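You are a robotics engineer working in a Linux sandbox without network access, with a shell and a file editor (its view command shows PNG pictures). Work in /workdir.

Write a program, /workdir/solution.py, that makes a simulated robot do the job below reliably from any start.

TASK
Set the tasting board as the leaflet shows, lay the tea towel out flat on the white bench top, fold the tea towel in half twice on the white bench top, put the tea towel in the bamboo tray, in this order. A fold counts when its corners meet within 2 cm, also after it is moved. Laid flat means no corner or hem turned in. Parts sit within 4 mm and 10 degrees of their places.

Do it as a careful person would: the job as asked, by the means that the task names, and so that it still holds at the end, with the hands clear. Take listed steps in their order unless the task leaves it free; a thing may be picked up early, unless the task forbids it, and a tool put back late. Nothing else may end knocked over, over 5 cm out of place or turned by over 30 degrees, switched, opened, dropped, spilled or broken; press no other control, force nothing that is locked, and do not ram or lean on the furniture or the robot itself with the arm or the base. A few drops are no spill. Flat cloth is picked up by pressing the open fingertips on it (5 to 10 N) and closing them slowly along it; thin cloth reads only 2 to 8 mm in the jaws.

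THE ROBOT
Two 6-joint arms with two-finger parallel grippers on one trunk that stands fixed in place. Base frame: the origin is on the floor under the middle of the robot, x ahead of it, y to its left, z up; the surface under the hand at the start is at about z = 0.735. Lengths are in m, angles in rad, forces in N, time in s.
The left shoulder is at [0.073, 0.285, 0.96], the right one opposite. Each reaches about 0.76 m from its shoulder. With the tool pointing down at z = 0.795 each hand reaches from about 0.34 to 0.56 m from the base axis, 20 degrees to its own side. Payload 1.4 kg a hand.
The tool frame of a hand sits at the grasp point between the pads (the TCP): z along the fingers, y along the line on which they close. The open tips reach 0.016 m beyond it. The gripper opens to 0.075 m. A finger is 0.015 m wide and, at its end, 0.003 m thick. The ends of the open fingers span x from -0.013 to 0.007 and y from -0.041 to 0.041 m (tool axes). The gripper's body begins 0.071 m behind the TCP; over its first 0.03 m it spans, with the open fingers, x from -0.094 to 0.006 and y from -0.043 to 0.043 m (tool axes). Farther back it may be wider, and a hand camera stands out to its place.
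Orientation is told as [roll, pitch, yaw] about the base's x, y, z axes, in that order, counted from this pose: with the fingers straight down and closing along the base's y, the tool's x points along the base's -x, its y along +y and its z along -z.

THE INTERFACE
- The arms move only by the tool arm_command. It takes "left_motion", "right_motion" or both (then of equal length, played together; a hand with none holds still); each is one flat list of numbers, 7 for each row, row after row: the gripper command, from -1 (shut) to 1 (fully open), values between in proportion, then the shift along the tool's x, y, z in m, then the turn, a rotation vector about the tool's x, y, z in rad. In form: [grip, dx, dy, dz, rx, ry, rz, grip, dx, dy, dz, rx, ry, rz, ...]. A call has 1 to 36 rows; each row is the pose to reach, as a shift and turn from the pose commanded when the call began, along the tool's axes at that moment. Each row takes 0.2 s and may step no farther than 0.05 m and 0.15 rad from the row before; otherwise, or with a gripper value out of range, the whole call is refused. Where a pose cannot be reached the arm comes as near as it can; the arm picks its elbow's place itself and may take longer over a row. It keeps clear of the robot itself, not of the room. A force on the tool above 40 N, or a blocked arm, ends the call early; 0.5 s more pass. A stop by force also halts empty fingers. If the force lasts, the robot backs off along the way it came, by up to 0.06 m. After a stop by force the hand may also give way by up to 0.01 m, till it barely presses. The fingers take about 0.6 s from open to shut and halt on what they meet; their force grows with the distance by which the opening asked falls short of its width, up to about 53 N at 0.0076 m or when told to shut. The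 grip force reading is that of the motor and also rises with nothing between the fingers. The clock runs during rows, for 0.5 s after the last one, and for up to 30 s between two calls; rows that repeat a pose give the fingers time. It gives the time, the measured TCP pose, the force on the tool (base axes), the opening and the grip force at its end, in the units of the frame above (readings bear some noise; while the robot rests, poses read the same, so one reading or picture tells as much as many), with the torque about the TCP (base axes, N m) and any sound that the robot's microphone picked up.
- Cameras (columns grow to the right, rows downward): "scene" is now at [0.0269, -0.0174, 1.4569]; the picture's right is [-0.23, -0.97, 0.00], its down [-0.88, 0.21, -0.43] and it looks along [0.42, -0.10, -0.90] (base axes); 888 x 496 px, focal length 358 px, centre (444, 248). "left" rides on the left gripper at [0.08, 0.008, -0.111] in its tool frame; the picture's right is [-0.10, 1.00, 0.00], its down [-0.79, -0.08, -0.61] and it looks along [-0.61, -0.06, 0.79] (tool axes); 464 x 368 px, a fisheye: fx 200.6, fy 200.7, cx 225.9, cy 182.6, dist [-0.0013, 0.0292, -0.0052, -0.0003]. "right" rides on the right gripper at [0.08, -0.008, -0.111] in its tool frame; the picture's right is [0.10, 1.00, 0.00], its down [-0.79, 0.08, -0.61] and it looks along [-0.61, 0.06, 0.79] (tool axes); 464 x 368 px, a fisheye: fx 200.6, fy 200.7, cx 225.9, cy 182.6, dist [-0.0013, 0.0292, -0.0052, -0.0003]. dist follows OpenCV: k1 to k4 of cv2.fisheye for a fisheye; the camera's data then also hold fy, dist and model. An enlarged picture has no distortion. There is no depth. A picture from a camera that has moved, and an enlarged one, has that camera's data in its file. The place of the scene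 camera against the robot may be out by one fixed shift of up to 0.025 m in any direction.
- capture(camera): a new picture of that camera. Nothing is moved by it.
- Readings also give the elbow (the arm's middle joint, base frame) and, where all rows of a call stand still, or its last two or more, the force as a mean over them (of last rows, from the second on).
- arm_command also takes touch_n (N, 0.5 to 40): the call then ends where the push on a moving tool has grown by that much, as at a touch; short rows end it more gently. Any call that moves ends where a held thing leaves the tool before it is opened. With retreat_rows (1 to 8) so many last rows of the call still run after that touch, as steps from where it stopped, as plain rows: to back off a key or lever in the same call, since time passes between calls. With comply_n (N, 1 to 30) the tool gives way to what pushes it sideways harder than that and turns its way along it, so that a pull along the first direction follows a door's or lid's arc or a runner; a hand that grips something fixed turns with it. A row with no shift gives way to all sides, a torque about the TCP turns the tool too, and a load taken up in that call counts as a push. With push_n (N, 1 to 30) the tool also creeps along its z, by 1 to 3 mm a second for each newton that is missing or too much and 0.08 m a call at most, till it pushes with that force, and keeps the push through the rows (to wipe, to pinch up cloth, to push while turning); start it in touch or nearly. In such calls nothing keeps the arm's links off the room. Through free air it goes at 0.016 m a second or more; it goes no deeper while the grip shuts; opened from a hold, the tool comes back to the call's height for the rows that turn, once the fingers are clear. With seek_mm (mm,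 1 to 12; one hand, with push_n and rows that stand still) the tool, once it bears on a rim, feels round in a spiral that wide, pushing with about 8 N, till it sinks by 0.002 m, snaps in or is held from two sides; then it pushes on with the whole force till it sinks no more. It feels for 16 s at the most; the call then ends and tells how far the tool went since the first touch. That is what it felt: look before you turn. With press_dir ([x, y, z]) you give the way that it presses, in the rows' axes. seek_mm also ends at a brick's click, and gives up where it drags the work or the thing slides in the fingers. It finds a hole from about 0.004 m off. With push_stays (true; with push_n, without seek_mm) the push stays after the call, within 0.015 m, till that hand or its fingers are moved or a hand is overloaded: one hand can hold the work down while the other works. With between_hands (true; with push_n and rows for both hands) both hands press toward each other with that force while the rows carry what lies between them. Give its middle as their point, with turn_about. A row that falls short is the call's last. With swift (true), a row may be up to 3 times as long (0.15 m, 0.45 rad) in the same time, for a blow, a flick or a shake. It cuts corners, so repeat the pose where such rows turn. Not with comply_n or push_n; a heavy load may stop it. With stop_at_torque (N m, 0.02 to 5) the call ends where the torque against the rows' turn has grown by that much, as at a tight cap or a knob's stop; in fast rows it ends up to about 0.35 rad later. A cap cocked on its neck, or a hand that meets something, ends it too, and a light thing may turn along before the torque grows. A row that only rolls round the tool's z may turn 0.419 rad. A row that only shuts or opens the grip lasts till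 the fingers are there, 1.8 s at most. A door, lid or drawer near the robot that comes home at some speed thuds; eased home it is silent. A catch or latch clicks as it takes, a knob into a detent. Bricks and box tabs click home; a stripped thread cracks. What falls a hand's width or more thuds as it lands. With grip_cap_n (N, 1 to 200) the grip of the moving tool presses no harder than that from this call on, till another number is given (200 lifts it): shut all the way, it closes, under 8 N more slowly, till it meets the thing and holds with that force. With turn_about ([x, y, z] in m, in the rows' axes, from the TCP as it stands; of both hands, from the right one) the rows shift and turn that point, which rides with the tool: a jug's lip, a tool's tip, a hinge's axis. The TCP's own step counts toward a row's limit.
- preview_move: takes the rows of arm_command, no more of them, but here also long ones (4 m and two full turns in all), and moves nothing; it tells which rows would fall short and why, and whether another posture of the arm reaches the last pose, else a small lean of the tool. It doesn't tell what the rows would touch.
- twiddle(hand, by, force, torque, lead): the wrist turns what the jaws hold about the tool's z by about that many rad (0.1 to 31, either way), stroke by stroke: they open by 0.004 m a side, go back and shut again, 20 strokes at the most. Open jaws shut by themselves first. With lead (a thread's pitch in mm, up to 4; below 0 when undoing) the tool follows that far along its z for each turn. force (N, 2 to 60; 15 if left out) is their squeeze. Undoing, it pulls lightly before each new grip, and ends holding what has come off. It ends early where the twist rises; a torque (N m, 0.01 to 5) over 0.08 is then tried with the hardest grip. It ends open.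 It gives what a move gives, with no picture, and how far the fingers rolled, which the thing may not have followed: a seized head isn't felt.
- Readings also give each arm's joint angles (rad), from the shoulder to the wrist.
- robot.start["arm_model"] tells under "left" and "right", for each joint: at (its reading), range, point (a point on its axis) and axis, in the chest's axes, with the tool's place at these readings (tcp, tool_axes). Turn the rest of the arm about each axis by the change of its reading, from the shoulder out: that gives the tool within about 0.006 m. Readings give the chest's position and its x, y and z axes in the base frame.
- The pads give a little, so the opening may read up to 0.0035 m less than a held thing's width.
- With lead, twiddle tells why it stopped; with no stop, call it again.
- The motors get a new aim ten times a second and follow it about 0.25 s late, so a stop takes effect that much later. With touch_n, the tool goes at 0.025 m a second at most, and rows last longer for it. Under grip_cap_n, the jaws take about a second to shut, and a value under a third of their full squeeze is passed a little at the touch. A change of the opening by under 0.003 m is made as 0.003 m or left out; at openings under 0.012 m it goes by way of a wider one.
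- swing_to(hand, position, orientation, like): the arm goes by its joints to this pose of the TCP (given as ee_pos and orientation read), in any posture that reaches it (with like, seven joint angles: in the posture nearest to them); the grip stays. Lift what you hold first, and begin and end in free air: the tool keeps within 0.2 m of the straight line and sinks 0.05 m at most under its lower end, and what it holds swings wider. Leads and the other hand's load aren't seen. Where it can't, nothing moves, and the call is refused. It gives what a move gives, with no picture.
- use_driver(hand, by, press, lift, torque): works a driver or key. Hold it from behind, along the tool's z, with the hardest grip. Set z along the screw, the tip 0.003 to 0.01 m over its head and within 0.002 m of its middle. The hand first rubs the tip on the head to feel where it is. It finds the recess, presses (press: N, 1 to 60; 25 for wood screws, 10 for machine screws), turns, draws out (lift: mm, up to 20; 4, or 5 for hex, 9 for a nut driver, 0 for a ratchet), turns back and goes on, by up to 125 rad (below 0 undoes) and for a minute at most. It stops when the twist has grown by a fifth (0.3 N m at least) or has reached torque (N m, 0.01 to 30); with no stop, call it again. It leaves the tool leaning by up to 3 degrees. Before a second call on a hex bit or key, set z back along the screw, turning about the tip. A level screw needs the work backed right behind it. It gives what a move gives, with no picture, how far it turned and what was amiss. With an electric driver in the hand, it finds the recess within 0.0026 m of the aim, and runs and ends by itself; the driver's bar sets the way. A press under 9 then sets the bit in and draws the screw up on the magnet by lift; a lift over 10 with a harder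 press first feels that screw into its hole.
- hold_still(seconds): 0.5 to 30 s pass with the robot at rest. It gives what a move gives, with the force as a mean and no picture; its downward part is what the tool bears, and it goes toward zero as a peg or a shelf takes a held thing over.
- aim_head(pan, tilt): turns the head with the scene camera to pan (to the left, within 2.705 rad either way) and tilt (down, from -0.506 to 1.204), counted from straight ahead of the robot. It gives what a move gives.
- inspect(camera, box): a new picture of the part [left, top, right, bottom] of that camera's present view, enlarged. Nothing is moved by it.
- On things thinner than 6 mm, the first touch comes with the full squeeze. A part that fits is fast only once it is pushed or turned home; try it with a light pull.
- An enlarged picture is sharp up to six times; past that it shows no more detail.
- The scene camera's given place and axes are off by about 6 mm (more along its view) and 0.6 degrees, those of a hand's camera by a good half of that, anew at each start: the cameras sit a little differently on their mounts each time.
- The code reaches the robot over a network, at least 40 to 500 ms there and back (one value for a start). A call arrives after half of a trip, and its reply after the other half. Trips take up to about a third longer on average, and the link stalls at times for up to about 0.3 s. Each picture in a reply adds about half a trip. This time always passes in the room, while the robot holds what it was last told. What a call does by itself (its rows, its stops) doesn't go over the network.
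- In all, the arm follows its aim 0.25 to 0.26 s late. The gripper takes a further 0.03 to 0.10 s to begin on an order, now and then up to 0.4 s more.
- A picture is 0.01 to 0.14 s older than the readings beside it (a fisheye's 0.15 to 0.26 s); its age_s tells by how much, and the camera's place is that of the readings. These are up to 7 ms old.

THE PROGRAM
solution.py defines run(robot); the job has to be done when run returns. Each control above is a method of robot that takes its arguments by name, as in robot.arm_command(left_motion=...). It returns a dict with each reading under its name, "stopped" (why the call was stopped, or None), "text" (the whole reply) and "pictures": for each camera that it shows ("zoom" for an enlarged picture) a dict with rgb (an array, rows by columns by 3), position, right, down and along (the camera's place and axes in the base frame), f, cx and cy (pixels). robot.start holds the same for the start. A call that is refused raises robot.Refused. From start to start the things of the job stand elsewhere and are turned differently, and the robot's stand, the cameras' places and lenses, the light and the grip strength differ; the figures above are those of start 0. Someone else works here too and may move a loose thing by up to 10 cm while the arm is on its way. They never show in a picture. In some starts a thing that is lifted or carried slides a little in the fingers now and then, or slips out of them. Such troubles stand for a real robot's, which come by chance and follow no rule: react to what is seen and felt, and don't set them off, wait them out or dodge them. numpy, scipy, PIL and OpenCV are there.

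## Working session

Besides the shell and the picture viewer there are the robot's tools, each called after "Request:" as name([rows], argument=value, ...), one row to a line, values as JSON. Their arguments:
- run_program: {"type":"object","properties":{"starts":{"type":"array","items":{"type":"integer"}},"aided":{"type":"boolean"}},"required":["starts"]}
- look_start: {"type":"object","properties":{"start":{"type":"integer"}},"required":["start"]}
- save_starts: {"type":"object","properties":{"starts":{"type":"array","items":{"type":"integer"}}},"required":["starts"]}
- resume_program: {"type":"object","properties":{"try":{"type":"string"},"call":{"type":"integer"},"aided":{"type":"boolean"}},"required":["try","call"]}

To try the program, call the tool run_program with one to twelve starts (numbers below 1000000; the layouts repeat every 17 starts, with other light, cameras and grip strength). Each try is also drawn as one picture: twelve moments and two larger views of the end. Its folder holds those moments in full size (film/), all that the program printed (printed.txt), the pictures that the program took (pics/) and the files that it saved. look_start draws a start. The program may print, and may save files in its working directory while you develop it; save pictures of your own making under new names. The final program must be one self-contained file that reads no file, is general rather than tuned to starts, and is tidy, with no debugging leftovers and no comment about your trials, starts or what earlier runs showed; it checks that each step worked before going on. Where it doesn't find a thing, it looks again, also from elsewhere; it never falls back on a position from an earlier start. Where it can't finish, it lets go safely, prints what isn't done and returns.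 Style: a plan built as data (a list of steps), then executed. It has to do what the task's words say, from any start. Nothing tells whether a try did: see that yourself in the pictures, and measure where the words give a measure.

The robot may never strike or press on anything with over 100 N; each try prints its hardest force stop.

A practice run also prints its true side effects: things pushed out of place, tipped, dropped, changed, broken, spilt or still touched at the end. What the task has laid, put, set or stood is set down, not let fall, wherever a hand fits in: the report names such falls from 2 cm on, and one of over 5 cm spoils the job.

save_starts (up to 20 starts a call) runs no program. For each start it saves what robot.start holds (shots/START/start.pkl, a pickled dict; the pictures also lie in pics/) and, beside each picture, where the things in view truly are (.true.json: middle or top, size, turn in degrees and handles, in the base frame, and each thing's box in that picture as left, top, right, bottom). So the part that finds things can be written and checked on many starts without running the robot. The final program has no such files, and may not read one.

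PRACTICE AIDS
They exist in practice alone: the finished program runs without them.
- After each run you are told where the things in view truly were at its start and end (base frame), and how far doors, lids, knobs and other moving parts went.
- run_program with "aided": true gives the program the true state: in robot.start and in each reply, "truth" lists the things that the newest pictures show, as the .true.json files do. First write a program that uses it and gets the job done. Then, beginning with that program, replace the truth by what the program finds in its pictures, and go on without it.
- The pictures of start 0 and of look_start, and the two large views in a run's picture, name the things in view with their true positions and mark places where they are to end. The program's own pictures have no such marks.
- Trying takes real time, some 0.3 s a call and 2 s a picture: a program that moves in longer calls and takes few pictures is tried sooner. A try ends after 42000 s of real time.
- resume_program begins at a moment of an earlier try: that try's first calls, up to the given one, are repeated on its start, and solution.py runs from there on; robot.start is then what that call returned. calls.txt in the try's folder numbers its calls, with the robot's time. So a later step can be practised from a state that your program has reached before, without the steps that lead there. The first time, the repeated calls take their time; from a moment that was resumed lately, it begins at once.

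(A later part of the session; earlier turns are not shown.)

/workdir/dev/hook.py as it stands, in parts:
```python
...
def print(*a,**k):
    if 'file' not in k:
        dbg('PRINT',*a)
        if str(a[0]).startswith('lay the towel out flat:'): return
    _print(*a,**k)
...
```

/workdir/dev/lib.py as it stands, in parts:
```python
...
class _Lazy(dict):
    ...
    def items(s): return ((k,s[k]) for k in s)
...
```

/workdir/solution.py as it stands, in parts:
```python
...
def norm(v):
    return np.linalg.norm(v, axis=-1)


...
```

Request:
run_program(starts=[298,299,300,301,302,303,304,305,306,307,308,309])

```text
start 298: the program ran to its end; ended at 11428 s after 6275 calls; force stops 0; side effects: none; picture: runs/083_start298/film.png
truly, at the start (base frame, m): tasting board middle [0.511, -0.416, 0.743], turned -90.0 degrees; clay teapot middle [0.342, -0.342, 0.759], turned 160.0 degrees; teapot lid middle [0.354, -0.444, 0.748], turned -91.0 degrees; tasting cup middle [0.337, -0.575, 0.752], turned -89.0 degrees; tasting cup middle [0.309, -0.197, 0.752], turned 34.0 degrees; tasting cup middle [0.272, -0.455, 0.752], turned -127.0 degrees; tea towel middle [0.492, -0.01, 0.75], its own corners [[0.468, 0.111, 0.736], [0.445, 0.009, 0.736], [0.549, -0.079, 0.736], [0.535, 0.061, 0.736]], 31% lying open; white bench top top [0.57, -0.06, 0.735], turned -90.0 degrees; bamboo tray top [0.41, 0.275, 0.739], turned -90.0 degrees; bamboo tray middle [0.41, 0.275, 0.746], turned -90.0 degrees; dosing cup middle [0.42, -0.9, 0.754], turned -90.0 degrees; dosing cup middle [0.49, -0.91, 0.754], turned -90.0 degrees
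truly, at the end (base frame, m): tasting board middle [0.511, -0.416, 0.743], turned -90.0 degrees; clay teapot middle [0.547, -0.419, 0.769], turned -90.0 degrees; teapot lid middle [0.548, -0.417, 0.799], turned 19.0 degrees; tasting cup middle [0.47, -0.482, 0.762], turned -89.0 degrees; tasting cup middle [0.472, -0.348, 0.762], turned 24.0 degrees; tasting cup middle [0.472, -0.415, 0.762], turned 143.0 degrees; tea towel middle [0.452, -0.031, 0.739], its own corners [[0.587, 0.12, 0.736], [0.304, 0.1, 0.738], [0.311, -0.178, 0.737], [0.593, -0.163, 0.736]], 94% lying open; white bench top top [0.57, -0.06, 0.735], turned -90.0 degrees; bamboo tray top [0.41, 0.275, 0.739], turned -90.0 degrees
lay the towel out flat: the fingers didn't get a good hold of the towel
lay the towel out flat: the fingers didn't get a good hold of the towel
lay the towel out flat: the fingers didn't get a good hold of the towel
check that the corners meet: the corners of the folded towel don't meet well
lay the towel out flat: the fingers didn't get a good hold of the towel
check the towel in the tray: the corners of the towel in the tray don't meet
lay the towel out flat: the fingers didn't get a good hold of the towel
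lay the towel out flat: the fingers didn't get a good hold of the towel
check that the corners meet: the corners of the folded towel don't meet well
lay the towel out flat: the left hand's way is out of reach
check that the corners meet: the corners of the folded towel don't meet well
check the towel in the tray: the corners of the towel in the tray don't meet
check the towel in the tray: the corners of the folded towel don't meet
lay the towel out flat: the towel doesn't come out flat
Not done: lay the towel out flat; pull the towel square; fold the towel in half; press the crease flat; iron the corners; turn the towel lengthwise; fold the towel in half again; iron the top corner; check that the corners meet; turn the towel to the tray; put the towel in the tray; check the towel in the tray; check the board; put the teapot in its place; put the lid in its place; put the cup 1 in its place; put the cup 2 in its place; put the cup 3 in its place; take the hands clear

start 299: the program ran to its end; ended at 6458 s after 4052 calls; force stops 9, the hardest at 46 N; side effects: none; picture: runs/083_start299/film.png
truly, at the start (base frame, m): tasting board middle [0.477, -0.236, 0.743], turned -99.0 degrees; clay teapot middle [0.327, -0.193, 0.759], turned -92.0 degrees; teapot lid middle [0.239, -0.316, 0.748], turned 21.0 degrees; tasting cup middle [0.242, -0.056, 0.752], turned 104.0 degrees; tasting cup middle [0.327, -0.492, 0.752], turned -169.0 degrees; tasting cup middle [0.228, -0.466, 0.752], turned 19.0 degrees; tea towel middle [0.439, 0.057, 0.751], its own corners [[0.431, 0.173, 0.736], [0.421, 0.066, 0.736], [0.491, -0.022, 0.736], [0.488, 0.104, 0.736]], 30% lying open; white bench top top [0.52, 0.04, 0.735], turned -90.0 degrees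; bamboo tray top [0.36, 0.375, 0.739], turned -90.0 degrees; bamboo tray middle [0.36, 0.375, 0.746], turned -90.0 degrees; dosing cup middle [0.37, -0.8, 0.754], turned -90.0 degrees; dosing cup middle [0.44, -0.81, 0.754], turned -90.0 degrees
truly, at the end (base frame, m): tasting board middle [0.477, -0.237, 0.743], turned -99.0 degrees; clay teapot middle [0.514, -0.244, 0.769], turned -100.0 degrees; teapot lid middle [0.515, -0.243, 0.799], turned 31.0 degrees; tasting cup middle [0.448, -0.164, 0.762], turned 74.0 degrees; tasting cup middle [0.438, -0.23, 0.762], turned -31.0 degrees; tasting cup middle [0.427, -0.296, 0.762], turned 20.0 degrees; tea towel middle [0.372, 0.381, 0.744], its own corners [[0.313, 0.307, 0.745], [0.312, 0.312, 0.745], [0.309, 0.306, 0.743], [0.304, 0.318, 0.74]], 25% lying open; white bench top top [0.52, 0.04, 0.735], turned -90.0 degrees; bamboo tray top [0.36, 0.375, 0.739], turned -90.0 degrees; bamboo tray middle [0.36, 0.375, 0.746], turned -90.0 degrees; dosing cup middle [0.37, -0.8, 0.754], turned -90.0 degrees
lay the towel out flat: the fingers didn't get a good hold of the towel
check the towel in the tray: the towel had to be moved off the tray's rim
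check the towel in the tray: the corners of the towel in the tray don't meet
lay the towel out flat: the right hand's way is out of reach
lay the towel out flat: the right hand's way is out of reach
lay the towel out flat: the right hand's way is out of reach
lay the towel out flat: the right hand's way is out of reach
check the towel in the tray: the towel had to be moved off the tray's rim
check the towel in the tray: the corners of the towel in the tray don't meet
lay the towel out flat: stopped in row 23 (right hand): the force on the tool passed its limit at 40 N (the readings are from after the stop) (hand on the other arm); the commanded pose is now the measured one
lay the towel out flat: stopped in row 7 (right hand): the force on the tool passed its limit at 40 N (the readings are from after the stop) (hand on the other arm); the commanded pose is now the measured one
lay the towel out flat: stopped in row 8 (left hand): the force on the tool passed its limit at 43 N (the readings are from after the stop) (hand on the other arm); the commanded pose is now the measured one
lay the towel out flat: stopped in row 7 (right hand): the force on the tool passed its limit at 42 N (the readings are from after the stop) (hand on the other arm); the commanded pose is now the measured one
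lay the towel out flat: stopped in row 7 (right hand): the force on the tool passed its limit at 43 N (the readings are from after the stop) (hand on the other arm); the commanded pose is now the measured one
lay the towel out flat: stopped in row 7 (left hand): the force on the tool passed its limit at 42 N (the readings are from after the stop) (hand on the other arm); the commanded pose is now the measured one
lay the towel out flat: stopped in row 7 (left hand): the force on the tool passed its limit at 44 N (the readings are from after the stop) (hand on the other arm); the commanded pose is now the measured one
lay the towel out flat: stopped in row 8 (left hand): the force on the tool passed its limit at 40 N (the readings are from after the stop) (hand on the other arm); the commanded pose is now the measured one
lay the towel out flat: the right hand's way is out of reach
lay the towel out flat: the fingers didn't get a good hold of the towel
check the towel in the tray: the towel had to be moved off the tray's rim
Done.

start 300: the program ran to its end; ended at 11681 s after 7902 calls; force stops 0; side effects: none; picture: runs/083_start300/film.png
truly, at the start (base frame, m): tasting board middle [0.561, -0.282, 0.743], turned 75.0 degrees; clay teapot middle [0.396, -0.295, 0.759], turned -88.0 degrees; teapot lid middle [0.477, -0.469, 0.748], turned -117.0 degrees; tasting cup middle [0.311, -0.306, 0.752], turned 6.0 degrees; tasting cup middle [0.36, -0.142, 0.752], turned 50.0 degrees; tasting cup middle [0.314, -0.404, 0.752], turned 152.0 degrees; tea towel middle [0.496, 0.007, 0.751], its own corners [[0.495, 0.127, 0.736], [0.472, 0.019, 0.736], [0.547, -0.096, 0.736], [0.538, 0.072, 0.736]], 30% lying open; white bench top top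 [0.62, -0.01, 0.735], turned -90.0 degrees; bamboo tray top [0.46, 0.325, 0.739], turned -90.0 degrees; bamboo tray middle [0.46, 0.325, 0.746], turned -90.0 degrees
truly, at the end (base frame, m): tasting board middle [0.561, -0.282, 0.743], turned 75.0 degrees; clay teapot middle [0.527, -0.273, 0.769], turned 74.0 degrees; teapot lid middle [0.528, -0.274, 0.799], turned -134.0 degrees; tasting cup middle [0.618, -0.228, 0.762], turned 10.0 degrees; tasting cup middle [0.598, -0.292, 0.762], turned 43.0 degrees; tasting cup middle [0.582, -0.358, 0.762], turned -174.0 degrees; tea towel middle [0.468, 0.026, 0.741], its own corners [[0.384, -0.033, 0.737], [0.382, -0.023, 0.736], [0.428, -0.049, 0.736], [0.429, -0.051, 0.745]], 28% lying open; white bench top top [0.62, -0.01, 0.735], turned -90.0 degrees; bamboo tray top [0.46, 0.325, 0.739], turned -90.0 degrees
check that the corners meet: the corners of the folded towel don't meet
check that the corners meet: the corners of the folded towel don't meet well
lay the towel out flat: the fingers didn't get a good hold of the towel
check that the corners meet: the corners of the folded towel don't meet well
check that the corners meet: the corners of the folded towel don't meet
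lay the towel out flat: the fingers didn't get a good hold of the towel
check the towel in the tray: the corners of the towel in the tray don't meet
lay the towel out flat: the right hand's way is out of reach
fold the towel in half: the fingers didn't get a good hold of the towel
fold the towel in half again: the fingers didn't get a good hold of the towel
check that the corners meet: the corners of the folded towel don't meet well
check the towel in the tray: the corners of the towel in the tray don't meet
lay the towel out flat: the fingers didn't get a good hold of the towel
check that the corners meet: the corners of the folded towel don't meet well
turn the towel to the tray: the corners of the folded towel don't meet
Not done: lay the towel out flat; pull the towel square; fold the towel in half; press the crease flat; iron the corners; turn the towel lengthwise; fold the towel in half again; iron the top corner; check that the corners meet; turn the towel to the tray; put the towel in the tray; check the towel in the tray; check the board; put the teapot in its place; put the lid in its place; put the cup 1 in its place; put the cup 2 in its place; put the cup 3 in its place; take the hands clear

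start 301: the program ran to its end; ended at 1218 s after 871 calls; force stops 0; side effects: none; picture: runs/083_start301/film.png
truly, at the start (base frame, m): tasting board middle [0.466, -0.392, 0.743], turned -95.0 degrees; clay teapot middle [0.318, -0.397, 0.759], turned -105.0 degrees; teapot lid middle [0.228, -0.42, 0.748], turned -41.0 degrees; tasting cup middle [0.294, -0.249, 0.752], turned -87.0 degrees; tasting cup middle [0.256, -0.523, 0.752], turned -70.0 degrees; tasting cup middle [0.333, -0.171, 0.752], turned -93.0 degrees; tea towel middle [0.457, -0.053, 0.75], its own corners [[0.47, 0.049, 0.736], [0.441, -0.038, 0.736], [0.502, -0.148, 0.736], [0.488, 0.008, 0.74]], 28% lying open; white bench top top [0.52, -0.06, 0.735], turned -90.0 degrees; bamboo tray top [0.36, 0.275, 0.739], turned -90.0 degrees; bamboo tray middle [0.36, 0.275, 0.746], turned -90.0 degrees; leaflet middle [0.733, -0.359, 0.868], turned -93.0 degrees
truly, at the end (base frame, m): tasting board middle [0.466, -0.392, 0.743], turned -95.0 degrees; clay teapot middle [0.502, -0.398, 0.769], turned -95.0 degrees; teapot lid middle [0.504, -0.396, 0.799], turned -46.0 degrees; tasting cup middle [0.432, -0.324, 0.762], turned -102.0 degrees; tasting cup middle [0.427, -0.39, 0.762], turned -144.0 degrees; tasting cup middle [0.42, -0.455, 0.762], turned -158.0 degrees; tea towel middle [0.371, 0.27, 0.743], its own corners [[0.44, 0.209, 0.741], [0.438, 0.203, 0.742], [0.445, 0.205, 0.742], [0.45, 0.213, 0.747]], 27% lying open; white bench top top [0.52, -0.06, 0.735], turned -90.0 degrees; bamboo tray top [0.36, 0.275, 0.739], turned -90.0 degrees
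Done.

start 302: the program ran to its end; ended at 9032 s after 5597 calls; force stops 1, the hardest at 44 N; side effects: none; picture: runs/083_start302/film.png
truly, at the start (base frame, m): tasting board middle [0.572, -0.409, 0.743], turned -86.0 degrees; clay teapot middle [0.427, -0.34, 0.759], turned -73.0 degrees; teapot lid middle [0.442, -0.463, 0.748], turned -80.0 degrees; tasting cup middle [0.347, -0.443, 0.752], turned 82.0 degrees; tasting cup middle [0.413, -0.109, 0.752], turned 161.0 degrees; tasting cup middle [0.429, -0.556, 0.752], turned -171.0 degrees; tea towel middle [0.486, -0.088, 0.75], its own corners [[0.458, 0.033, 0.736], [0.443, -0.075, 0.736], [0.553, -0.178, 0.736], [0.517, -0.034, 0.736]], 31% lying open; white bench top top [0.62, -0.06, 0.735], turned -90.0 degrees; bamboo tray top [0.46, 0.275, 0.739], turned -90.0 degrees; bamboo tray middle [0.46, 0.275, 0.746], turned -90.0 degrees; dosing cup middle [0.47, -0.9, 0.754], turned -90.0 degrees
truly, at the end (base frame, m): tasting board middle [0.572, -0.409, 0.743], turned -86.0 degrees; clay teapot middle [0.609, -0.409, 0.769], turned -92.0 degrees; teapot lid middle [0.611, -0.408, 0.799], turned -77.0 degrees; tasting cup middle [0.529, -0.346, 0.762], turned 144.0 degrees; tasting cup middle [0.537, -0.479, 0.762], turned 34.0 degrees; tasting cup middle [0.532, -0.411, 0.762], turned 102.0 degrees; tea towel middle [0.466, 0.268, 0.744], its own corners [[0.401, 0.203, 0.742], [0.397, 0.205, 0.753], [0.397, 0.198, 0.75], [0.407, 0.197, 0.746]], 27% lying open; white bench top top [0.62, -0.06, 0.735], turned -90.0 degrees; bamboo tray top [0.46, 0.275, 0.739], turned -90.0 degrees
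fold the towel in half again: the fingers didn't get a good hold of the towel
fold the towel in half again: the fingers didn't get a good hold of the towel
fold the towel in half again: the fingers didn't get a good hold of the towel
lay the towel out flat: the fingers didn't get a good hold of the towel
check that the corners meet: the corners of the folded towel don't meet well
lay the towel out flat: the fingers didn't get a good hold of the towel
check that the corners meet: the corners of the folded towel don't meet well
lay the towel out flat: the fingers didn't get a good hold of the towel
lay the towel out flat: stopped in row 2 (right hand): the force on the tool passed its limit at 44 N (the readings are from after the stop); the commanded pose is now the measured one
lay the towel out flat: the fingers didn't get a good hold of the towel
turn the towel lengthwise: the corners of the folded towel don't meet
lay the towel out flat: the fingers didn't get a good hold of the towel
lay the towel out flat: the fingers didn't get a good hold of the towel
lay the towel out flat: the left hand's way is out of reach
lay the towel out flat: the left hand's way is out of reach
check that the corners meet: the corners of the folded towel don't meet well
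lay the towel out flat: the fingers didn't get a good hold of the towel
lay the towel out flat: the fingers didn't get a good hold of the towel
lay the towel out flat: the fingers didn't get a good hold of the towel
lay the towel out flat: the fingers didn't get a good hold of the towel
lay the towel out flat: the fingers didn't get a good hold of the towel
Done.

start 303: the program ran to its end; ended at 11873 s after 6715 calls; force stops 5, the hardest at 60 N; side effects: none; picture: runs/083_start303/film.png
truly, at the start (base frame, m): tasting board middle [0.514, -0.411, 0.743], turned -87.0 degrees; clay teapot middle [0.366, -0.133, 0.759], turned 106.0 degrees; teapot lid middle [0.382, -0.469, 0.748], turned -164.0 degrees; tasting cup middle [0.366, -0.242, 0.752], turned -98.0 degrees; tasting cup middle [0.279, -0.293, 0.752], turned 46.0 degrees; tasting cup middle [0.383, -0.358, 0.752], turned 170.0 degrees; tea towel middle [0.512, -0.002, 0.751], its own corners [[0.503, 0.116, 0.736], [0.467, 0.011, 0.736], [0.57, -0.088, 0.736], [0.57, 0.045, 0.736]], 29% lying open; white bench top top [0.57, -0.01, 0.735], turned -90.0 degrees; bamboo tray top [0.41, 0.325, 0.739], turned -90.0 degrees; bamboo tray middle [0.41, 0.325, 0.746], turned -90.0 degrees
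truly, at the end (base frame, m): tasting board middle [0.514, -0.411, 0.743], turned -87.0 degrees; clay teapot middle [0.551, -0.412, 0.769], turned -87.0 degrees; teapot lid middle [0.551, -0.409, 0.799], turned 98.0 degrees; tasting cup middle [0.474, -0.412, 0.762], turned 125.0 degrees; tasting cup middle [0.477, -0.48, 0.762], turned 8.0 degrees; tasting cup middle [0.472, -0.345, 0.762], turned -168.0 degrees; tea towel middle [0.417, -0.015, 0.739], its own corners [[0.56, -0.159, 0.746], [0.292, -0.137, 0.736], [0.291, 0.142, 0.739], [0.513, 0.069, 0.736]], 85% lying open; white bench top top [0.57, -0.01, 0.735], turned -90.0 degrees; bamboo tray top [0.41, 0.325, 0.739], turned -90.0 degrees
of reach
lay the towel out flat: the left hand's way is out of reach
lay the towel out flat: the right hand's way is out of reach
lay the towel out flat: the right hand's way is out of reach
lay the towel out flat: the right hand's way is out of reach
lay the towel out flat: the right hand's way is out of reach
check that the corners meet: the corners of the folded towel don't meet
lay the towel out flat: the fingers didn't get a good hold of the towel
lay the towel out flat: stopped in row 5 (left hand): the force on the tool passed its limit at 44 N (the readings are from after the stop); the commanded pose is now the measured one
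lay the towel out flat: the fingers didn't get a good hold of the towel
check that the corners meet: the corners of the folded towel don't meet
lay the towel out flat: the fingers didn't get a good hold of the towel
lay the towel out flat: stopped in row 2 (right hand): the force on the tool passed its limit at 58 N (the readings are from after the stop); the commanded pose is now the measured one
lay the towel out flat: the fingers didn't get a good hold of the towel
lay the towel out flat: the fingers didn't get a good hold of the towel
check the towel in the tray: the corners of the towel in the tray don't meet
fold the towel in half again: the fingers didn't get a good hold of the towel
iron the top corner: the corners of the folded towel don't meet
lay the towel out flat: the fingers didn't get a good hold of the towel
lay the towel out flat: the fingers didn't get a good hold of the towel
lay the towel out flat: the fingers didn't get a good hold of the towel
check the towel in the tray: the corners of the towel in the tray don't meet
lay the towel out flat: stopped in row 5 (left hand): the force on the tool passed its limit at 41 N (the readings are from after the stop); the commanded pose is now the measured one
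lay the towel out flat: the fingers didn't get a good hold of the towel
lay the towel out flat: the towel doesn't come out flat
Not done: lay the towel out flat; pull the towel square; fold the towel in half; press the crease flat; iron the corners; turn the towel lengthwise; fold the towel in half again; iron the top corner; check that the corners meet; turn the towel to the tray; put the towel in the tray; check the towel in the tray; check the board; put the teapot in its place; put the lid in its place; put the cup 1 in its place; put the cup 2 in its place; put the cup 3 in its place; take the hands clear

start 304: the program ran to its end; ended at 1386 s after 805 calls; force stops 0; side effects: none; picture: runs/083_start304/film.png
truly, at the start (base frame, m): tasting board middle [0.502, -0.309, 0.743], turned -81.0 degrees; clay teapot middle [0.351, -0.274, 0.759], turned -94.0 degrees; teapot lid middle [0.484, -0.516, 0.748], turned 110.0 degrees; tasting cup middle [0.357, -0.09, 0.752], turned 56.0 degrees; tasting cup middle [0.262, -0.293, 0.752], turned -41.0 degrees; tasting cup middle [0.343, -0.388, 0.752], turned -80.0 degrees; tea towel middle [0.411, 0.036, 0.751], its own corners [[0.429, 0.148, 0.737], [0.376, 0.063, 0.736], [0.457, -0.059, 0.736], [0.489, 0.076, 0.742]], 25% lying open; white bench top top [0.57, -0.01, 0.735], turned -90.0 degrees; bamboo tray top [0.41, 0.325, 0.739], turned -90.0 degrees; bamboo tray middle [0.41, 0.325, 0.746], turned -90.0 degrees; leaflet middle [0.754, -0.287, 0.868], turned -89.0 degrees
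truly, at the end (base frame, m): tasting board middle [0.502, -0.309, 0.743], turned -81.0 degrees; clay teapot middle [0.538, -0.304, 0.769], turned -81.0 degrees; teapot lid middle [0.539, -0.304, 0.799], turned 28.0 degrees; tasting cup middle [0.453, -0.248, 0.762], turned 35.0 degrees; tasting cup middle [0.472, -0.381, 0.762], turned -43.0 degrees; tasting cup middle [0.462, -0.314, 0.762], turned 169.0 degrees; tea towel middle [0.421, 0.324, 0.743], its own corners [[0.493, 0.263, 0.74], [0.489, 0.257, 0.744], [0.494, 0.26, 0.744], [0.494, 0.264, 0.745]], 26% lying open; white bench top top [0.57, -0.01, 0.735], turned -90.0 degrees; bamboo tray top [0.41, 0.325, 0.739], turned -90.0 degrees
put the cup 1 in its place: the hand's camera doesn't show the cup clearly
lay the towel out flat: the fingers didn't get a good hold of the towel
lay the towel out flat: the fingers didn't get a good hold of the towel
Done.

start 305: the program ran to its end; ended at 3259 s after 1895 calls; force stops 0; side effects: none; picture: runs/083_start305/film.png
truly, at the start (base frame, m): tasting board middle [0.452, -0.4, 0.743], turned -78.0 degrees; clay teapot middle [0.449, -0.223, 0.759], turned -156.0 degrees; teapot lid middle [0.289, -0.421, 0.748], turned 96.0 degrees; tasting cup middle [0.29, -0.345, 0.752], turned 76.0 degrees; tasting cup middle [0.331, -0.065, 0.752], turned 4.0 degrees; tasting cup middle [0.312, -0.242, 0.752], turned -174.0 degrees; tea towel middle [0.437, 0.017, 0.75], its own corners [[0.392, 0.132, 0.736], [0.387, 0.024, 0.736], [0.512, -0.058, 0.736], [0.51, 0.089, 0.736]], 34% lying open; white bench top top [0.57, -0.01, 0.735], turned -90.0 degrees; bamboo tray top [0.41, 0.325, 0.739], turned -90.0 degrees; bamboo tray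 middle [0.41, 0.325, 0.746], turned -90.0 degrees
truly, at the end (base frame, m): tasting board middle [0.452, -0.4, 0.743], turned -78.0 degrees; clay teapot middle [0.488, -0.395, 0.769], turned -78.0 degrees; teapot lid middle [0.488, -0.393, 0.799], turned 118.0 degrees; tasting cup middle [0.4, -0.343, 0.762], turned 58.0 degrees; tasting cup middle [0.426, -0.473, 0.762], turned -70.0 degrees; tasting cup middle [0.414, -0.408, 0.762], turned 55.0 degrees; tea towel middle [0.423, 0.325, 0.744], its own corners [[0.355, 0.261, 0.74], [0.365, 0.255, 0.74], [0.348, 0.257, 0.74], [0.358, 0.257, 0.745]], 27% lying open; white bench top top [0.57, -0.01, 0.735], turned -90.0 degrees; bamboo tray top [0.41, 0.325, 0.739], turned -90.0 degrees
check the towel in the tray: the corners of the towel in the tray don't meet
lay the towel out flat: stopped in row 1 (left hand): the arm was blocked (arm near the other arm); the commanded pose is now the measured one
lay the towel out flat: stopped in row 1 (left hand): the arm was blocked (arm near the other arm); the commanded pose is now the measured one
lay the towel out flat: stopped in row 3 (right hand): the arm was blocked; the commanded pose is now the measured one
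lay the towel out flat: the fingers didn't get a good hold of the towel
lay the towel out flat: the fingers didn't get a good hold of the towel
Done.

start 306: the program ran to its end; ended at 7 s after 10 calls; force stops 0; side effects: none; picture: runs/083_start306/film.png
truly, at the start (base frame, m): tasting board middle [0.426, -0.411, 0.743], turned -80.0 degrees; clay teapot middle [0.303, -0.228, 0.759], turned -94.0 degrees; teapot lid middle [0.256, -0.652, 0.748], turned 47.0 degrees; tasting cup middle [0.224, -0.519, 0.752], turned -142.0 degrees; tasting cup middle [0.268, -0.352, 0.752], turned -75.0 degrees; tasting cup middle [0.375, -0.608, 0.752], turned 158.0 degrees; tea towel middle [0.457, -0.099, 0.75], its own corners [[0.465, 0.023, 0.736], [0.414, -0.08, 0.736], [0.498, -0.199, 0.736], [0.527, -0.047, 0.736]], 32% lying open; white bench top top [0.52, -0.11, 0.735], turned -90.0 degrees; bamboo tray top [0.36, 0.225, 0.739], turned -90.0 degrees; bamboo tray middle [0.36, 0.225, 0.746], turned -90.0 degrees
truly, at the end (base frame, m): tasting board middle [0.426, -0.411, 0.743], turned -80.0 degrees; clay teapot middle [0.303, -0.228, 0.759], turned -94.0 degrees; teapot lid middle [0.256, -0.652, 0.748], turned 47.0 degrees; tasting cup middle [0.224, -0.519, 0.752], turned -142.0 degrees; tasting cup middle [0.268, -0.352, 0.752], turned -75.0 degrees; tasting cup middle [0.375, -0.608, 0.752], turned 158.0 degrees; tea towel middle [0.457, -0.099, 0.75], its own corners [[0.465, 0.023, 0.736], [0.414, -0.08, 0.736], [0.498, -0.199, 0.736], [0.527, -0.047, 0.736]], 32% lying open; white bench top top [0.52, -0.11, 0.735], turned -90.0 degrees; bamboo tray top [0.36, 0.225, 0.739], turned -90.0 degrees
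look the bench over: the scene camera sees the bench too nearly edge-on to work by
look the bench over: the scene camera sees the bench too nearly edge-on to work by
look the bench over: the scene camera sees the bench too nearly edge-on to work by
Not done: look the bench over; put the teapot in its place; put the lid in its place; put the cup 1 in its place; put the cup 2 in its place; put the cup 3 in its place; lay the towel out flat; pull the towel square; fold the towel in half; press the crease flat; iron the corners; turn the towel lengthwise; fold the towel in half again; iron the top corner; check that the corners meet; turn the towel to the tray; put the towel in the tray; check the towel in the tray; check the board; take the hands clear

start 307: the program ran to its end; ended at 3437 s after 2135 calls; force stops 0; side effects: none; picture: runs/083_start307/film.png
truly, at the start (base frame, m): tasting board middle [0.475, -0.364, 0.743], turned -85.0 degrees; clay teapot middle [0.29, -0.153, 0.759], turned 73.0 degrees; teapot lid middle [0.228, -0.459, 0.748], turned -110.0 degrees; tasting cup middle [0.267, -0.269, 0.752], turned -102.0 degrees; tasting cup middle [0.339, -0.586, 0.752], turned 37.0 degrees; tasting cup middle [0.316, -0.412, 0.752], turned 160.0 degrees; tea towel middle [0.433, -0.137, 0.75], its own corners [[0.47, -0.029, 0.736], [0.407, -0.106, 0.736], [0.47, -0.221, 0.736], [0.481, -0.086, 0.736]], 33% lying open; white bench top top [0.52, -0.11, 0.735], turned -90.0 degrees; bamboo tray top [0.36, 0.225, 0.739], turned -90.0 degrees; bamboo tray middle [0.36, 0.225, 0.746], turned -90.0 degrees
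truly, at the end (base frame, m): tasting board middle [0.476, -0.364, 0.743], turned -85.0 degrees; clay teapot middle [0.512, -0.363, 0.769], turned -85.0 degrees; teapot lid middle [0.512, -0.362, 0.799], turned -45.0 degrees; tasting cup middle [0.436, -0.369, 0.762], turned 100.0 degrees; tasting cup middle [0.442, -0.435, 0.762], turned 40.0 degrees; tasting cup middle [0.43, -0.301, 0.762], turned -165.0 degrees; tea towel middle [0.358, 0.231, 0.743], its own corners [[0.422, 0.161, 0.74], [0.422, 0.161, 0.742], [0.427, 0.165, 0.752], [0.425, 0.165, 0.74]], 25% lying open; white bench top top [0.52, -0.11, 0.735], turned -90.0 degrees; bamboo tray top [0.36, 0.225, 0.739], turned -90.0 degrees
lay the towel out flat: the fingers didn't get a good hold of the towel
fold the towel in half again: the towel had to be moved within reach
fold the towel in half again: the towel had to be moved within reach
fold the towel in half again: the towel had to be moved within reach
lay the towel out flat: the fingers didn't get a good hold of the towel
lay the towel out flat: the fingers didn't get a good hold of the towel
Done.

start 308: the program ran to its end; ended at 2735 s after 1984 calls; force stops 2, the hardest at 51 N; side effects: none; picture: runs/083_start308/film.png
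truly, at the start (base frame, m): tasting board middle [0.577, -0.36, 0.743], turned -93.0 degrees; clay teapot middle [0.409, -0.286, 0.759], turned -109.0 degrees; teapot lid middle [0.44, -0.147, 0.748], turned -139.0 degrees; tasting cup middle [0.323, -0.537, 0.752], turned 159.0 degrees; tasting cup middle [0.362, -0.068, 0.752], turned 98.0 degrees; tasting cup middle [0.331, -0.423, 0.752], turned 111.0 degrees; tea towel middle [0.494, 0.007, 0.749], its own corners [[0.49, 0.129, 0.736], [0.442, 0.027, 0.736], [0.551, -0.079, 0.736], [0.539, 0.075, 0.736]], 31% lying open; white bench top top [0.62, -0.01, 0.735], turned -90.0 degrees; bamboo tray top [0.46, 0.325, 0.739], turned -90.0 degrees; bamboo tray middle [0.46, 0.325, 0.746], turned -90.0 degrees
truly, at the end (base frame, m): tasting board middle [0.576, -0.36, 0.743], turned -93.0 degrees; clay teapot middle [0.611, -0.363, 0.769], turned -98.0 degrees; teapot lid middle [0.612, -0.363, 0.799], turned -162.0 degrees; tasting cup middle [0.536, -0.359, 0.762], turned 83.0 degrees; tasting cup middle [0.532, -0.425, 0.762], turned -47.0 degrees; tasting cup middle [0.541, -0.291, 0.762], turned -133.0 degrees; tea towel middle [0.473, 0.328, 0.743], its own corners [[0.546, 0.265, 0.744], [0.549, 0.269, 0.744], [0.552, 0.271, 0.749], [0.548, 0.27, 0.74]], 26% lying open; white bench top top [0.62, -0.01, 0.735], turned -90.0 degrees; bamboo tray top [0.46, 0.325, 0.739], turned -90.0 degrees
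lay the towel out flat: stopped in row 5 (right hand): the force on the tool passed its limit at 51 N (the readings are from after the stop); the commanded pose is now the measured one
lay the towel out flat: the fingers didn't get a good hold of the towel
lay the towel out flat: stopped in row 5 (left hand): the force on the tool passed its limit at 40 N (the readings are from after the stop); the commanded pose is now the measured one
check the towel in the tray: the corners of the towel in the tray don't meet
Done.

start 309: the program ran to its end; ended at 2447 s after 1636 calls; force stops 0; side effects: none; picture: runs/083_start309/film.png
truly, at the start (base frame, m): tasting board middle [0.556, -0.256, 0.743], turned -97.0 degrees; clay teapot middle [0.399, -0.103, 0.759], turned -90.0 degrees; teapot lid middle [0.383, -0.39, 0.748], turned -79.0 degrees; tasting cup middle [0.397, -0.281, 0.752], turned -70.0 degrees; tasting cup middle [0.313, -0.231, 0.752], turned -104.0 degrees; tasting cup middle [0.338, -0.504, 0.752], turned 117.0 degrees; tea towel middle [0.555, 0.071, 0.749], its own corners [[0.573, 0.199, 0.736], [0.509, 0.095, 0.736], [0.577, -0.025, 0.736], [0.617, 0.094, 0.736]], 35% lying open; white bench top top [0.62, 0.04, 0.735], turned -90.0 degrees; bamboo tray top [0.46, 0.375, 0.739], turned -90.0 degrees; dosing cup middle [0.47, -0.8, 0.754], turned -90.0 degrees; bamboo tray middle [0.46, 0.375, 0.746], turned -90.0 degrees; dosing cup middle [0.54, -0.81, 0.754], turned -90.0 degrees; dosing cup middle [0.465, -0.87, 0.754], turned -90.0 degrees; dosing cup middle [0.61, -0.81, 0.754], turned -90.0 degrees
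truly, at the end (base frame, m): tasting board middle [0.556, -0.256, 0.743], turned -97.0 degrees; clay teapot middle [0.593, -0.262, 0.769], turned -97.0 degrees; teapot lid middle [0.595, -0.262, 0.799], turned -65.0 degrees; tasting cup middle [0.525, -0.184, 0.762], turned 4.0 degrees; tasting cup middle [0.518, -0.252, 0.762], turned -21.0 degrees; tasting cup middle [0.51, -0.317, 0.762], turned 111.0 degrees; tea towel middle [0.469, 0.386, 0.744], its own corners [[0.533, 0.317, 0.75], [0.533, 0.319, 0.745], [0.542, 0.317, 0.746], [0.544, 0.327, 0.741]], 27% lying open; white bench top top [0.62, 0.04, 0.735], turned -90.0 degrees; bamboo tray top [0.46, 0.375, 0.739], turned -90.0 degrees
check that the corners meet: the corners of the folded towel don't meet well
check the towel in the tray: the towel had to be moved off the tray's rim
Done.
```

```bash
cd /workdir; cmp solution.py final_v19.py && echo same; ls runs/083_start301 runs/083_start301/pics | head -30; ls runs/083_start300/pics | wc -l; head -5 runs/083_start300/calls.txt | cut -c1-200; for s in 298 299 300 301 302 303 304 305 307 308 309; do stat -c "$s %y" runs/083_start$s/printed.txt; done; df -h . | tail -1; grep -n "SEATS" -A4 src/d_things.py | head -12
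python3 - <<'E'
import numpy as np
C={299:[[0.313,0.307,0.745],[0.312,0.312,0.745],[0.309,0.306,0.743],[0.304,0.318,0.74]],
301:[[0.44,0.209,0.741],[0.438,0.203,0.742],[0.445,0.205,0.742],[0.45,0.213,0.747]],
302:[[0.401,0.203,0.742],[0.397,0.205,0.753],[0.397,0.198,0.75],[0.407,0.197,0.746]],
304:[[0.493,0.263,0.74],[0.489,0.257,0.744],[0.494,0.26,0.744],[0.494,0.264,0.745]],
305:[[0.355,0.261,0.74],[0.365,0.255,0.74],[0.348,0.257,0.74],[0.358,0.257,0.745]],
307:[[0.422,0.161,0.74],[0.422,0.161,0.742],[0.427,0.165,0.752],[0.425,0.165,0.74]],
308:[[0.546,0.265,0.744],[0.549,0.269,0.744],[0.552,0.271,0.749],[0.548,0.27,0.74]],
309:[[0.533,0.317,0.75],[0.533,0.319,0.745],[0.542,0.317,0.746],[0.544,0.327,0.741]]}
for k,c in C.items():
    c=np.array(c); print(k,round(np.linalg.norm(c[:,None]-c,axis=2).max()*1e3))
E
```

```text
same
runs/083_start301:
calls.txt
film
film.png
pics
printed.txt
solution.py

runs/083_start301/pics:
000_left.json
000_left.png
000_right.json
000_right.png
000_scene.json
000_scene.png
004_scene.json
004_scene.png
005_zoom.json
005_zoom.png
006_zoom.json
006_zoom.png
007_zoom.json
007_zoom.png
008_zoom.json
008_zoom.png
009_zoom.json
009_zoom.png
010_zoom.json
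010_zoom.png
011_zoom.json
4514
1 1.1 s aim_head
2 5.5 s arm_command
3 5.6 s capture
4 5.9 s inspect
5 6.5 s inspect
298 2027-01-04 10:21:55.757679044 +0000
299 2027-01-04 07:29:44.833359623 +0000
300 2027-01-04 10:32:15.721698212 +0000
301 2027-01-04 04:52:21.737067653 +0000
302 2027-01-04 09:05:43.101537662 +0000
303 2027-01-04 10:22:42.229680480 +0000
304 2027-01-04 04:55:49.657074082 +0000
305 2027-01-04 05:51:25.897177235 +0000
307 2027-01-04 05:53:05.293180308 +0000
308 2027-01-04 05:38:21.325152977 +0000
309 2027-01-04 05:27:13.789132337 +0000
/dev/vda        252G   39G   43G  48% /
7:CUP_SEATS = np.array([[-0.0673, -0.0405], [0.0, -0.0405], [0.0673, -0.0405]])
8-POT_SEAT_RADIUS, CUP_SEAT_RADIUS = 0.0228, 0.0158
9-TRAY_HALF, TRAY_RIM_Z, TRAY_FLOOR_Z = np.array([0.1075, 0.1075]), BENCH_Z + 0.022, BENCH_Z + 0.004
10-BENCH_HALF = np.array([0.36, 0.6])
11-
--
30:        edges += [ring(CUP_SEAT_RADIUS, 0.0, "-light", 0.012, seat, 36) for seat in CUP_SEATS]
31-    return edges
32-
33-
34-def tray_edges(eye, reach):
299 15
301 16
302 15
304 9
305 17
307 14
308 10
309 17
```

View /workdir/runs/083_start301/film.png

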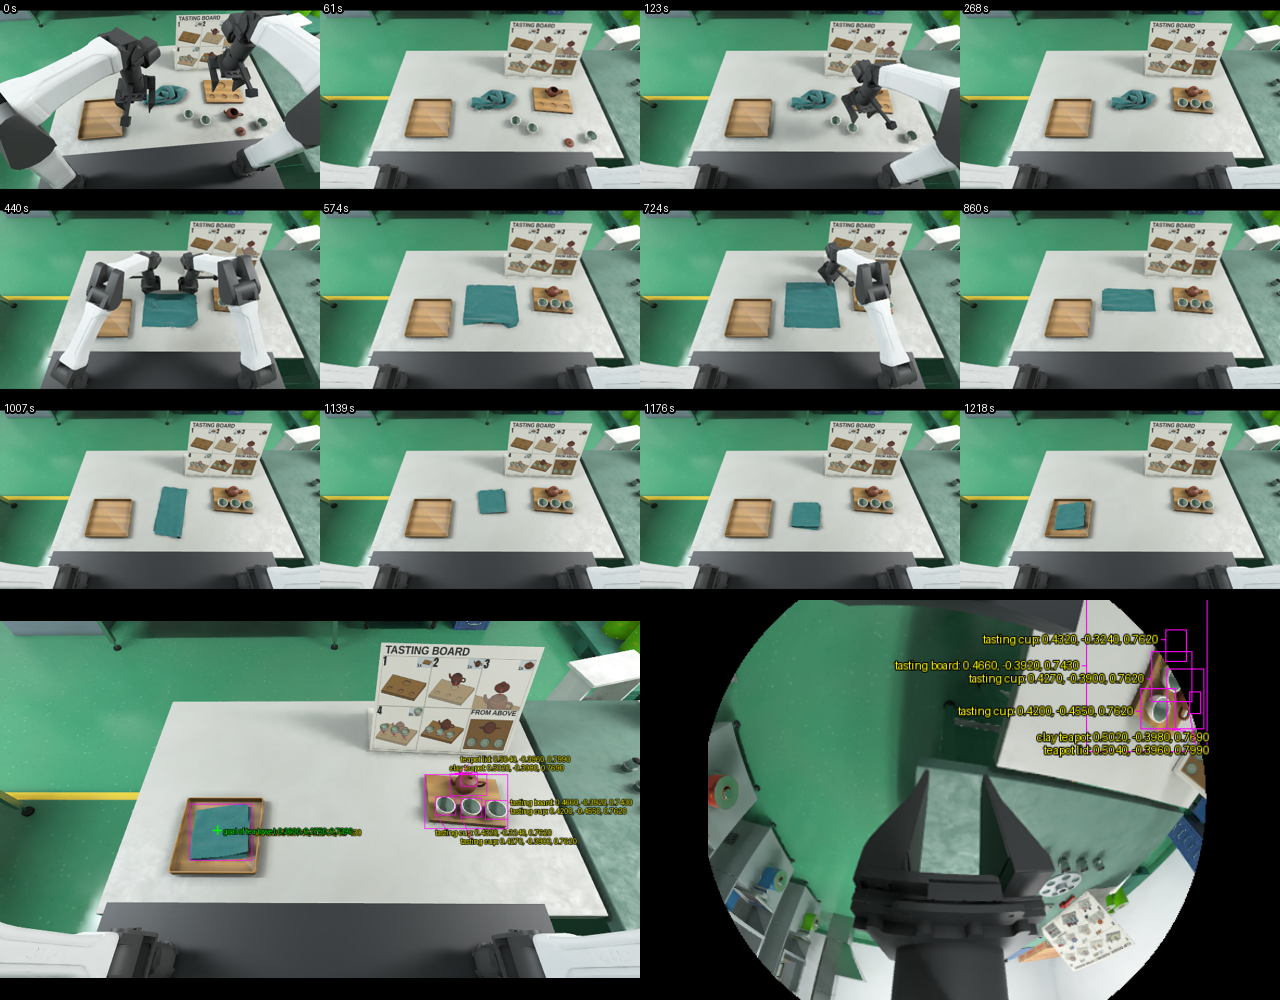

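```bash
cd /workdir; cmp solution.py final_v19.py && echo same; grep -n "PATIENCE" solution.py; grep -n "time\.\(time\|monotonic\|process_time\|perf\)" solution.py; ls runs | tail -15; for s in 298 300 303 306; do echo "== $s"; tail -n 8 runs/083_start$s/printed.txt; done
```

```text
same
1115:PATIENCE = 22000.0  # seconds of real time after which the towel is not laid out anew
1162:        return time.time() - self.began < PATIENCE
1159:        self.began = time.time()
1162:        return time.time() - self.began < PATIENCE
081_start285
081_start286
082_start237
083_start298
083_start299
083_start300
083_start301
083_start302
083_start303
083_start304
083_start305
083_start306
083_start307
083_start308
083_start309
== 298
lay the towel out flat: the fingers didn't get a good hold of the towel
check that the corners meet: the corners of the folded towel don't meet well
lay the towel out flat: the left hand's way is out of reach
check that the corners meet: the corners of the folded towel don't meet well
check the towel in the tray: the corners of the towel in the tray don't meet
check the towel in the tray: the corners of the folded towel don't meet
lay the towel out flat: the towel doesn't come out flat
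Not done: lay the towel out flat; pull the towel square; fold the towel in half; press the crease flat; iron the corners; turn the towel lengthwise; fold the towel in half again; iron the top corner; check that the corners meet; turn the towel to the tray; put the towel in the tray; check the towel in the tray; check the board; put the teapot in its place; put the lid in its place; put the cup 1 in its place; put the cup 2 in its place; put the cup 3 in its place; take the hands clear
== 300
fold the towel in half: the fingers didn't get a good hold of the towel
fold the towel in half again: the fingers didn't get a good hold of the towel
check that the corners meet: the corners of the folded towel don't meet well
check the towel in the tray: the corners of the towel in the tray don't meet
lay the towel out flat: the fingers didn't get a good hold of the towel
check that the corners meet: the corners of the folded towel don't meet well
turn the towel to the tray: the corners of the folded towel don't meet
Not done: lay the towel out flat; pull the towel square; fold the towel in half; press the crease flat; iron the corners; turn the towel lengthwise; fold the towel in half again; iron the top corner; check that the corners meet; turn the towel to the tray; put the towel in the tray; check the towel in the tray; check the board; put the teapot in its place; put the lid in its place; put the cup 1 in its place; put the cup 2 in its place; put the cup 3 in its place; take the hands clear
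== 303
lay the towel out flat: the fingers didn't get a good hold of the towel
lay the towel out flat: the fingers didn't get a good hold of the towel
lay the towel out flat: the fingers didn't get a good hold of the towel
check the towel in the tray: the corners of the towel in the tray don't meet
lay the towel out flat: stopped in row 5 (left hand): the force on the tool passed its limit at 41 N (the readings are from after the stop); the commanded pose is now the measured one
lay the towel out flat: the fingers didn't get a good hold of the towel
lay the towel out flat: the towel doesn't come out flat
Not done: lay the towel out flat; pull the towel square; fold the towel in half; press the crease flat; iron the corners; turn the towel lengthwise; fold the towel in half again; iron the top corner; check that the corners meet; turn the towel to the tray; put the towel in the tray; check the towel in the tray; check the board; put the teapot in its place; put the lid in its place; put the cup 1 in its place; put the cup 2 in its place; put the cup 3 in its place; take the hands clear
== 306
look the bench over: the scene camera sees the bench too nearly edge-on to work by
look the bench over: the scene camera sees the bench too nearly edge-on to work by
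look the bench over: the scene camera sees the bench too nearly edge-on to work by
Not done: look the bench over; put the teapot in its place; put the lid in its place; put the cup 1 in its place; put the cup 2 in its place; put the cup 3 in its place; lay the towel out flat; pull the towel square; fold the towel in half; press the crease flat; iron the corners; turn the towel lengthwise; fold the towel in half again; iron the top corner; check that the corners meet; turn the towel to the tray; put the towel in the tray; check the towel in the tray; check the board; take the hands clear
```

```bash
cd /workdir; cat src/z_plan.py; ls runs/083_start301 | head -20; ls -la --time-style=full-iso runs/083_start301/printed.txt runs/083_start304/printed.txt runs/083_start306/printed.txt runs/083_start298/printed.txt runs/082_start237/printed.txt
```

```text
# ---------------------------------------------------------------- the plan

def get_ready(job):
    job.turn_head()
    job.survey()


def finish(job):
    job.park()


def let_go_safely(job):
    """Sets down what the hands hold and lifts them clear."""
    rig = job.rig
    shut = [hand for hand in SIDES if hand not in job.held and rig.opening[hand] < 0.001]
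    if job.place and shut:
        put_cloth_down(job, shut)
    for hand in SIDES:
        if hand in job.held and rig.width(hand) > job.held[hand].kind.width - 0.008:
            kind, held = job.held[hand]
            now = rig.pose(hand) @ held
            spots = [p for p in free_spots(job, kind) if rig.slack(hand, tool_for(job, hand, Pose(p, now.R))) > 0.3]
            spot = min(spots, key=lambda p: norm(p - now.p), default=at(now.p, BENCH_Z))
            stand_on_bench(job, hand, upright(spot, now.yaw))
        job.held.pop(hand, None)
        if rig.pose(hand).p[2] < 0.885:
            rig.grip([hand], min(max(rig.width(hand) + 0.01, rig.opening[hand]), FULL_OPENING))
            rig.move({hand: job.rising(hand)})


# A step is tried so many times. Where it finds the work before it undone, the plan goes back to the step named by redo.
Step = namedtuple("Step", "name action arguments tries redo", defaults=((), 3, None))
SPREAD = "lay the towel out flat"
SET_BOARD = [Step(f"put the {seat.name} in its place", place_part, (seat,), 8) for seat in SEATS]
PLAN = [
    Step("look the bench over", get_ready),
    *SET_BOARD,
    Step(SPREAD, spread, tries=40),
    Step("pull the towel square", pull_square, redo=SPREAD),
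    Step("fold the towel in half", fold_once, redo=SPREAD),
    Step("press the crease flat", press_crease, redo=SPREAD),
    Step("iron the corners", iron_corners, redo=SPREAD),
    Step("turn the towel lengthwise", turn_lengthwise, redo=SPREAD),
    Step("fold the towel in half again", fold_again, redo=SPREAD),
    Step("iron the top corner", iron_corners, redo=SPREAD),
    Step("check that the corners meet", check_corners, redo=SPREAD),
    Step("turn the towel to the tray", turn_to_tray, redo=SPREAD),
    Step("put the towel in the tray", put_in_tray, tries=4, redo=SPREAD),
    Step("check the towel in the tray", check_tray, redo=SPREAD),
    Step("check the board", check_board),
    *SET_BOARD,
    Step("take the hands clear", finish),
]
FRESH_STARTS = 16
MISHAPS = (Trouble, LookupError, ValueError, cv2.error)  # a picture that shows too little can leave nothing to reckon with


def carry_out(job, step):
    for _ in range(step.tries):
        try:
            step.action(job, *step.arguments)
            return True
        except MISHAPS as trouble:
            dbg("BUG" if not isinstance(trouble, Trouble) else "", "" if isinstance(trouble, Trouble) else _tb.format_exc())
            print(f"{step.name}: {trouble}")
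            for _ in range(3):
                with contextlib.suppress(*MISHAPS):
                    let_go_safely(job)
                    break
            if isinstance(trouble, Undone):
                break
            if isinstance(trouble, Unseen):
                job.turn_head()
    return False


def run(robot):
    job, names = Job(robot), [step.name for step in PLAN]
    number, fresh_starts = 0, FRESH_STARTS
    while number < len(PLAN):
        step = PLAN[number]
        dbg("STEP", step.name)
        if carry_out(job, step):
            number += 1
        elif step.redo and fresh_starts and job.has_time():
            number, fresh_starts = names.index(step.redo), fresh_starts - 1
        else:
            with contextlib.suppress(*MISHAPS):
                finish(job)
            print("Not done:", "; ".join(dict.fromkeys(names[names.index(step.redo) if step.redo else number:])))
            return
    print("Done.")
calls.txt
film
film.png
pics
printed.txt
solution.py
-rw-r--r-- 1 agent agent  760 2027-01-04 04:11:46.477524311 +0000 runs/082_start237/printed.txt
-rw-r--r-- 1 agent agent 1495 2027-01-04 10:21:55.757679044 +0000 runs/083_start298/printed.txt
-rw-r--r-- 1 agent agent    6 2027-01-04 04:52:21.737067653 +0000 runs/083_start301/printed.txt
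-rw-r--r-- 1 agent agent  225 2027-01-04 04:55:49.657074082 +0000 runs/083_start304/printed.txt
-rw-r--r-- 1 agent agent  760 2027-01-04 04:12:27.619389649 +0000 runs/083_start306/printed.txt
```

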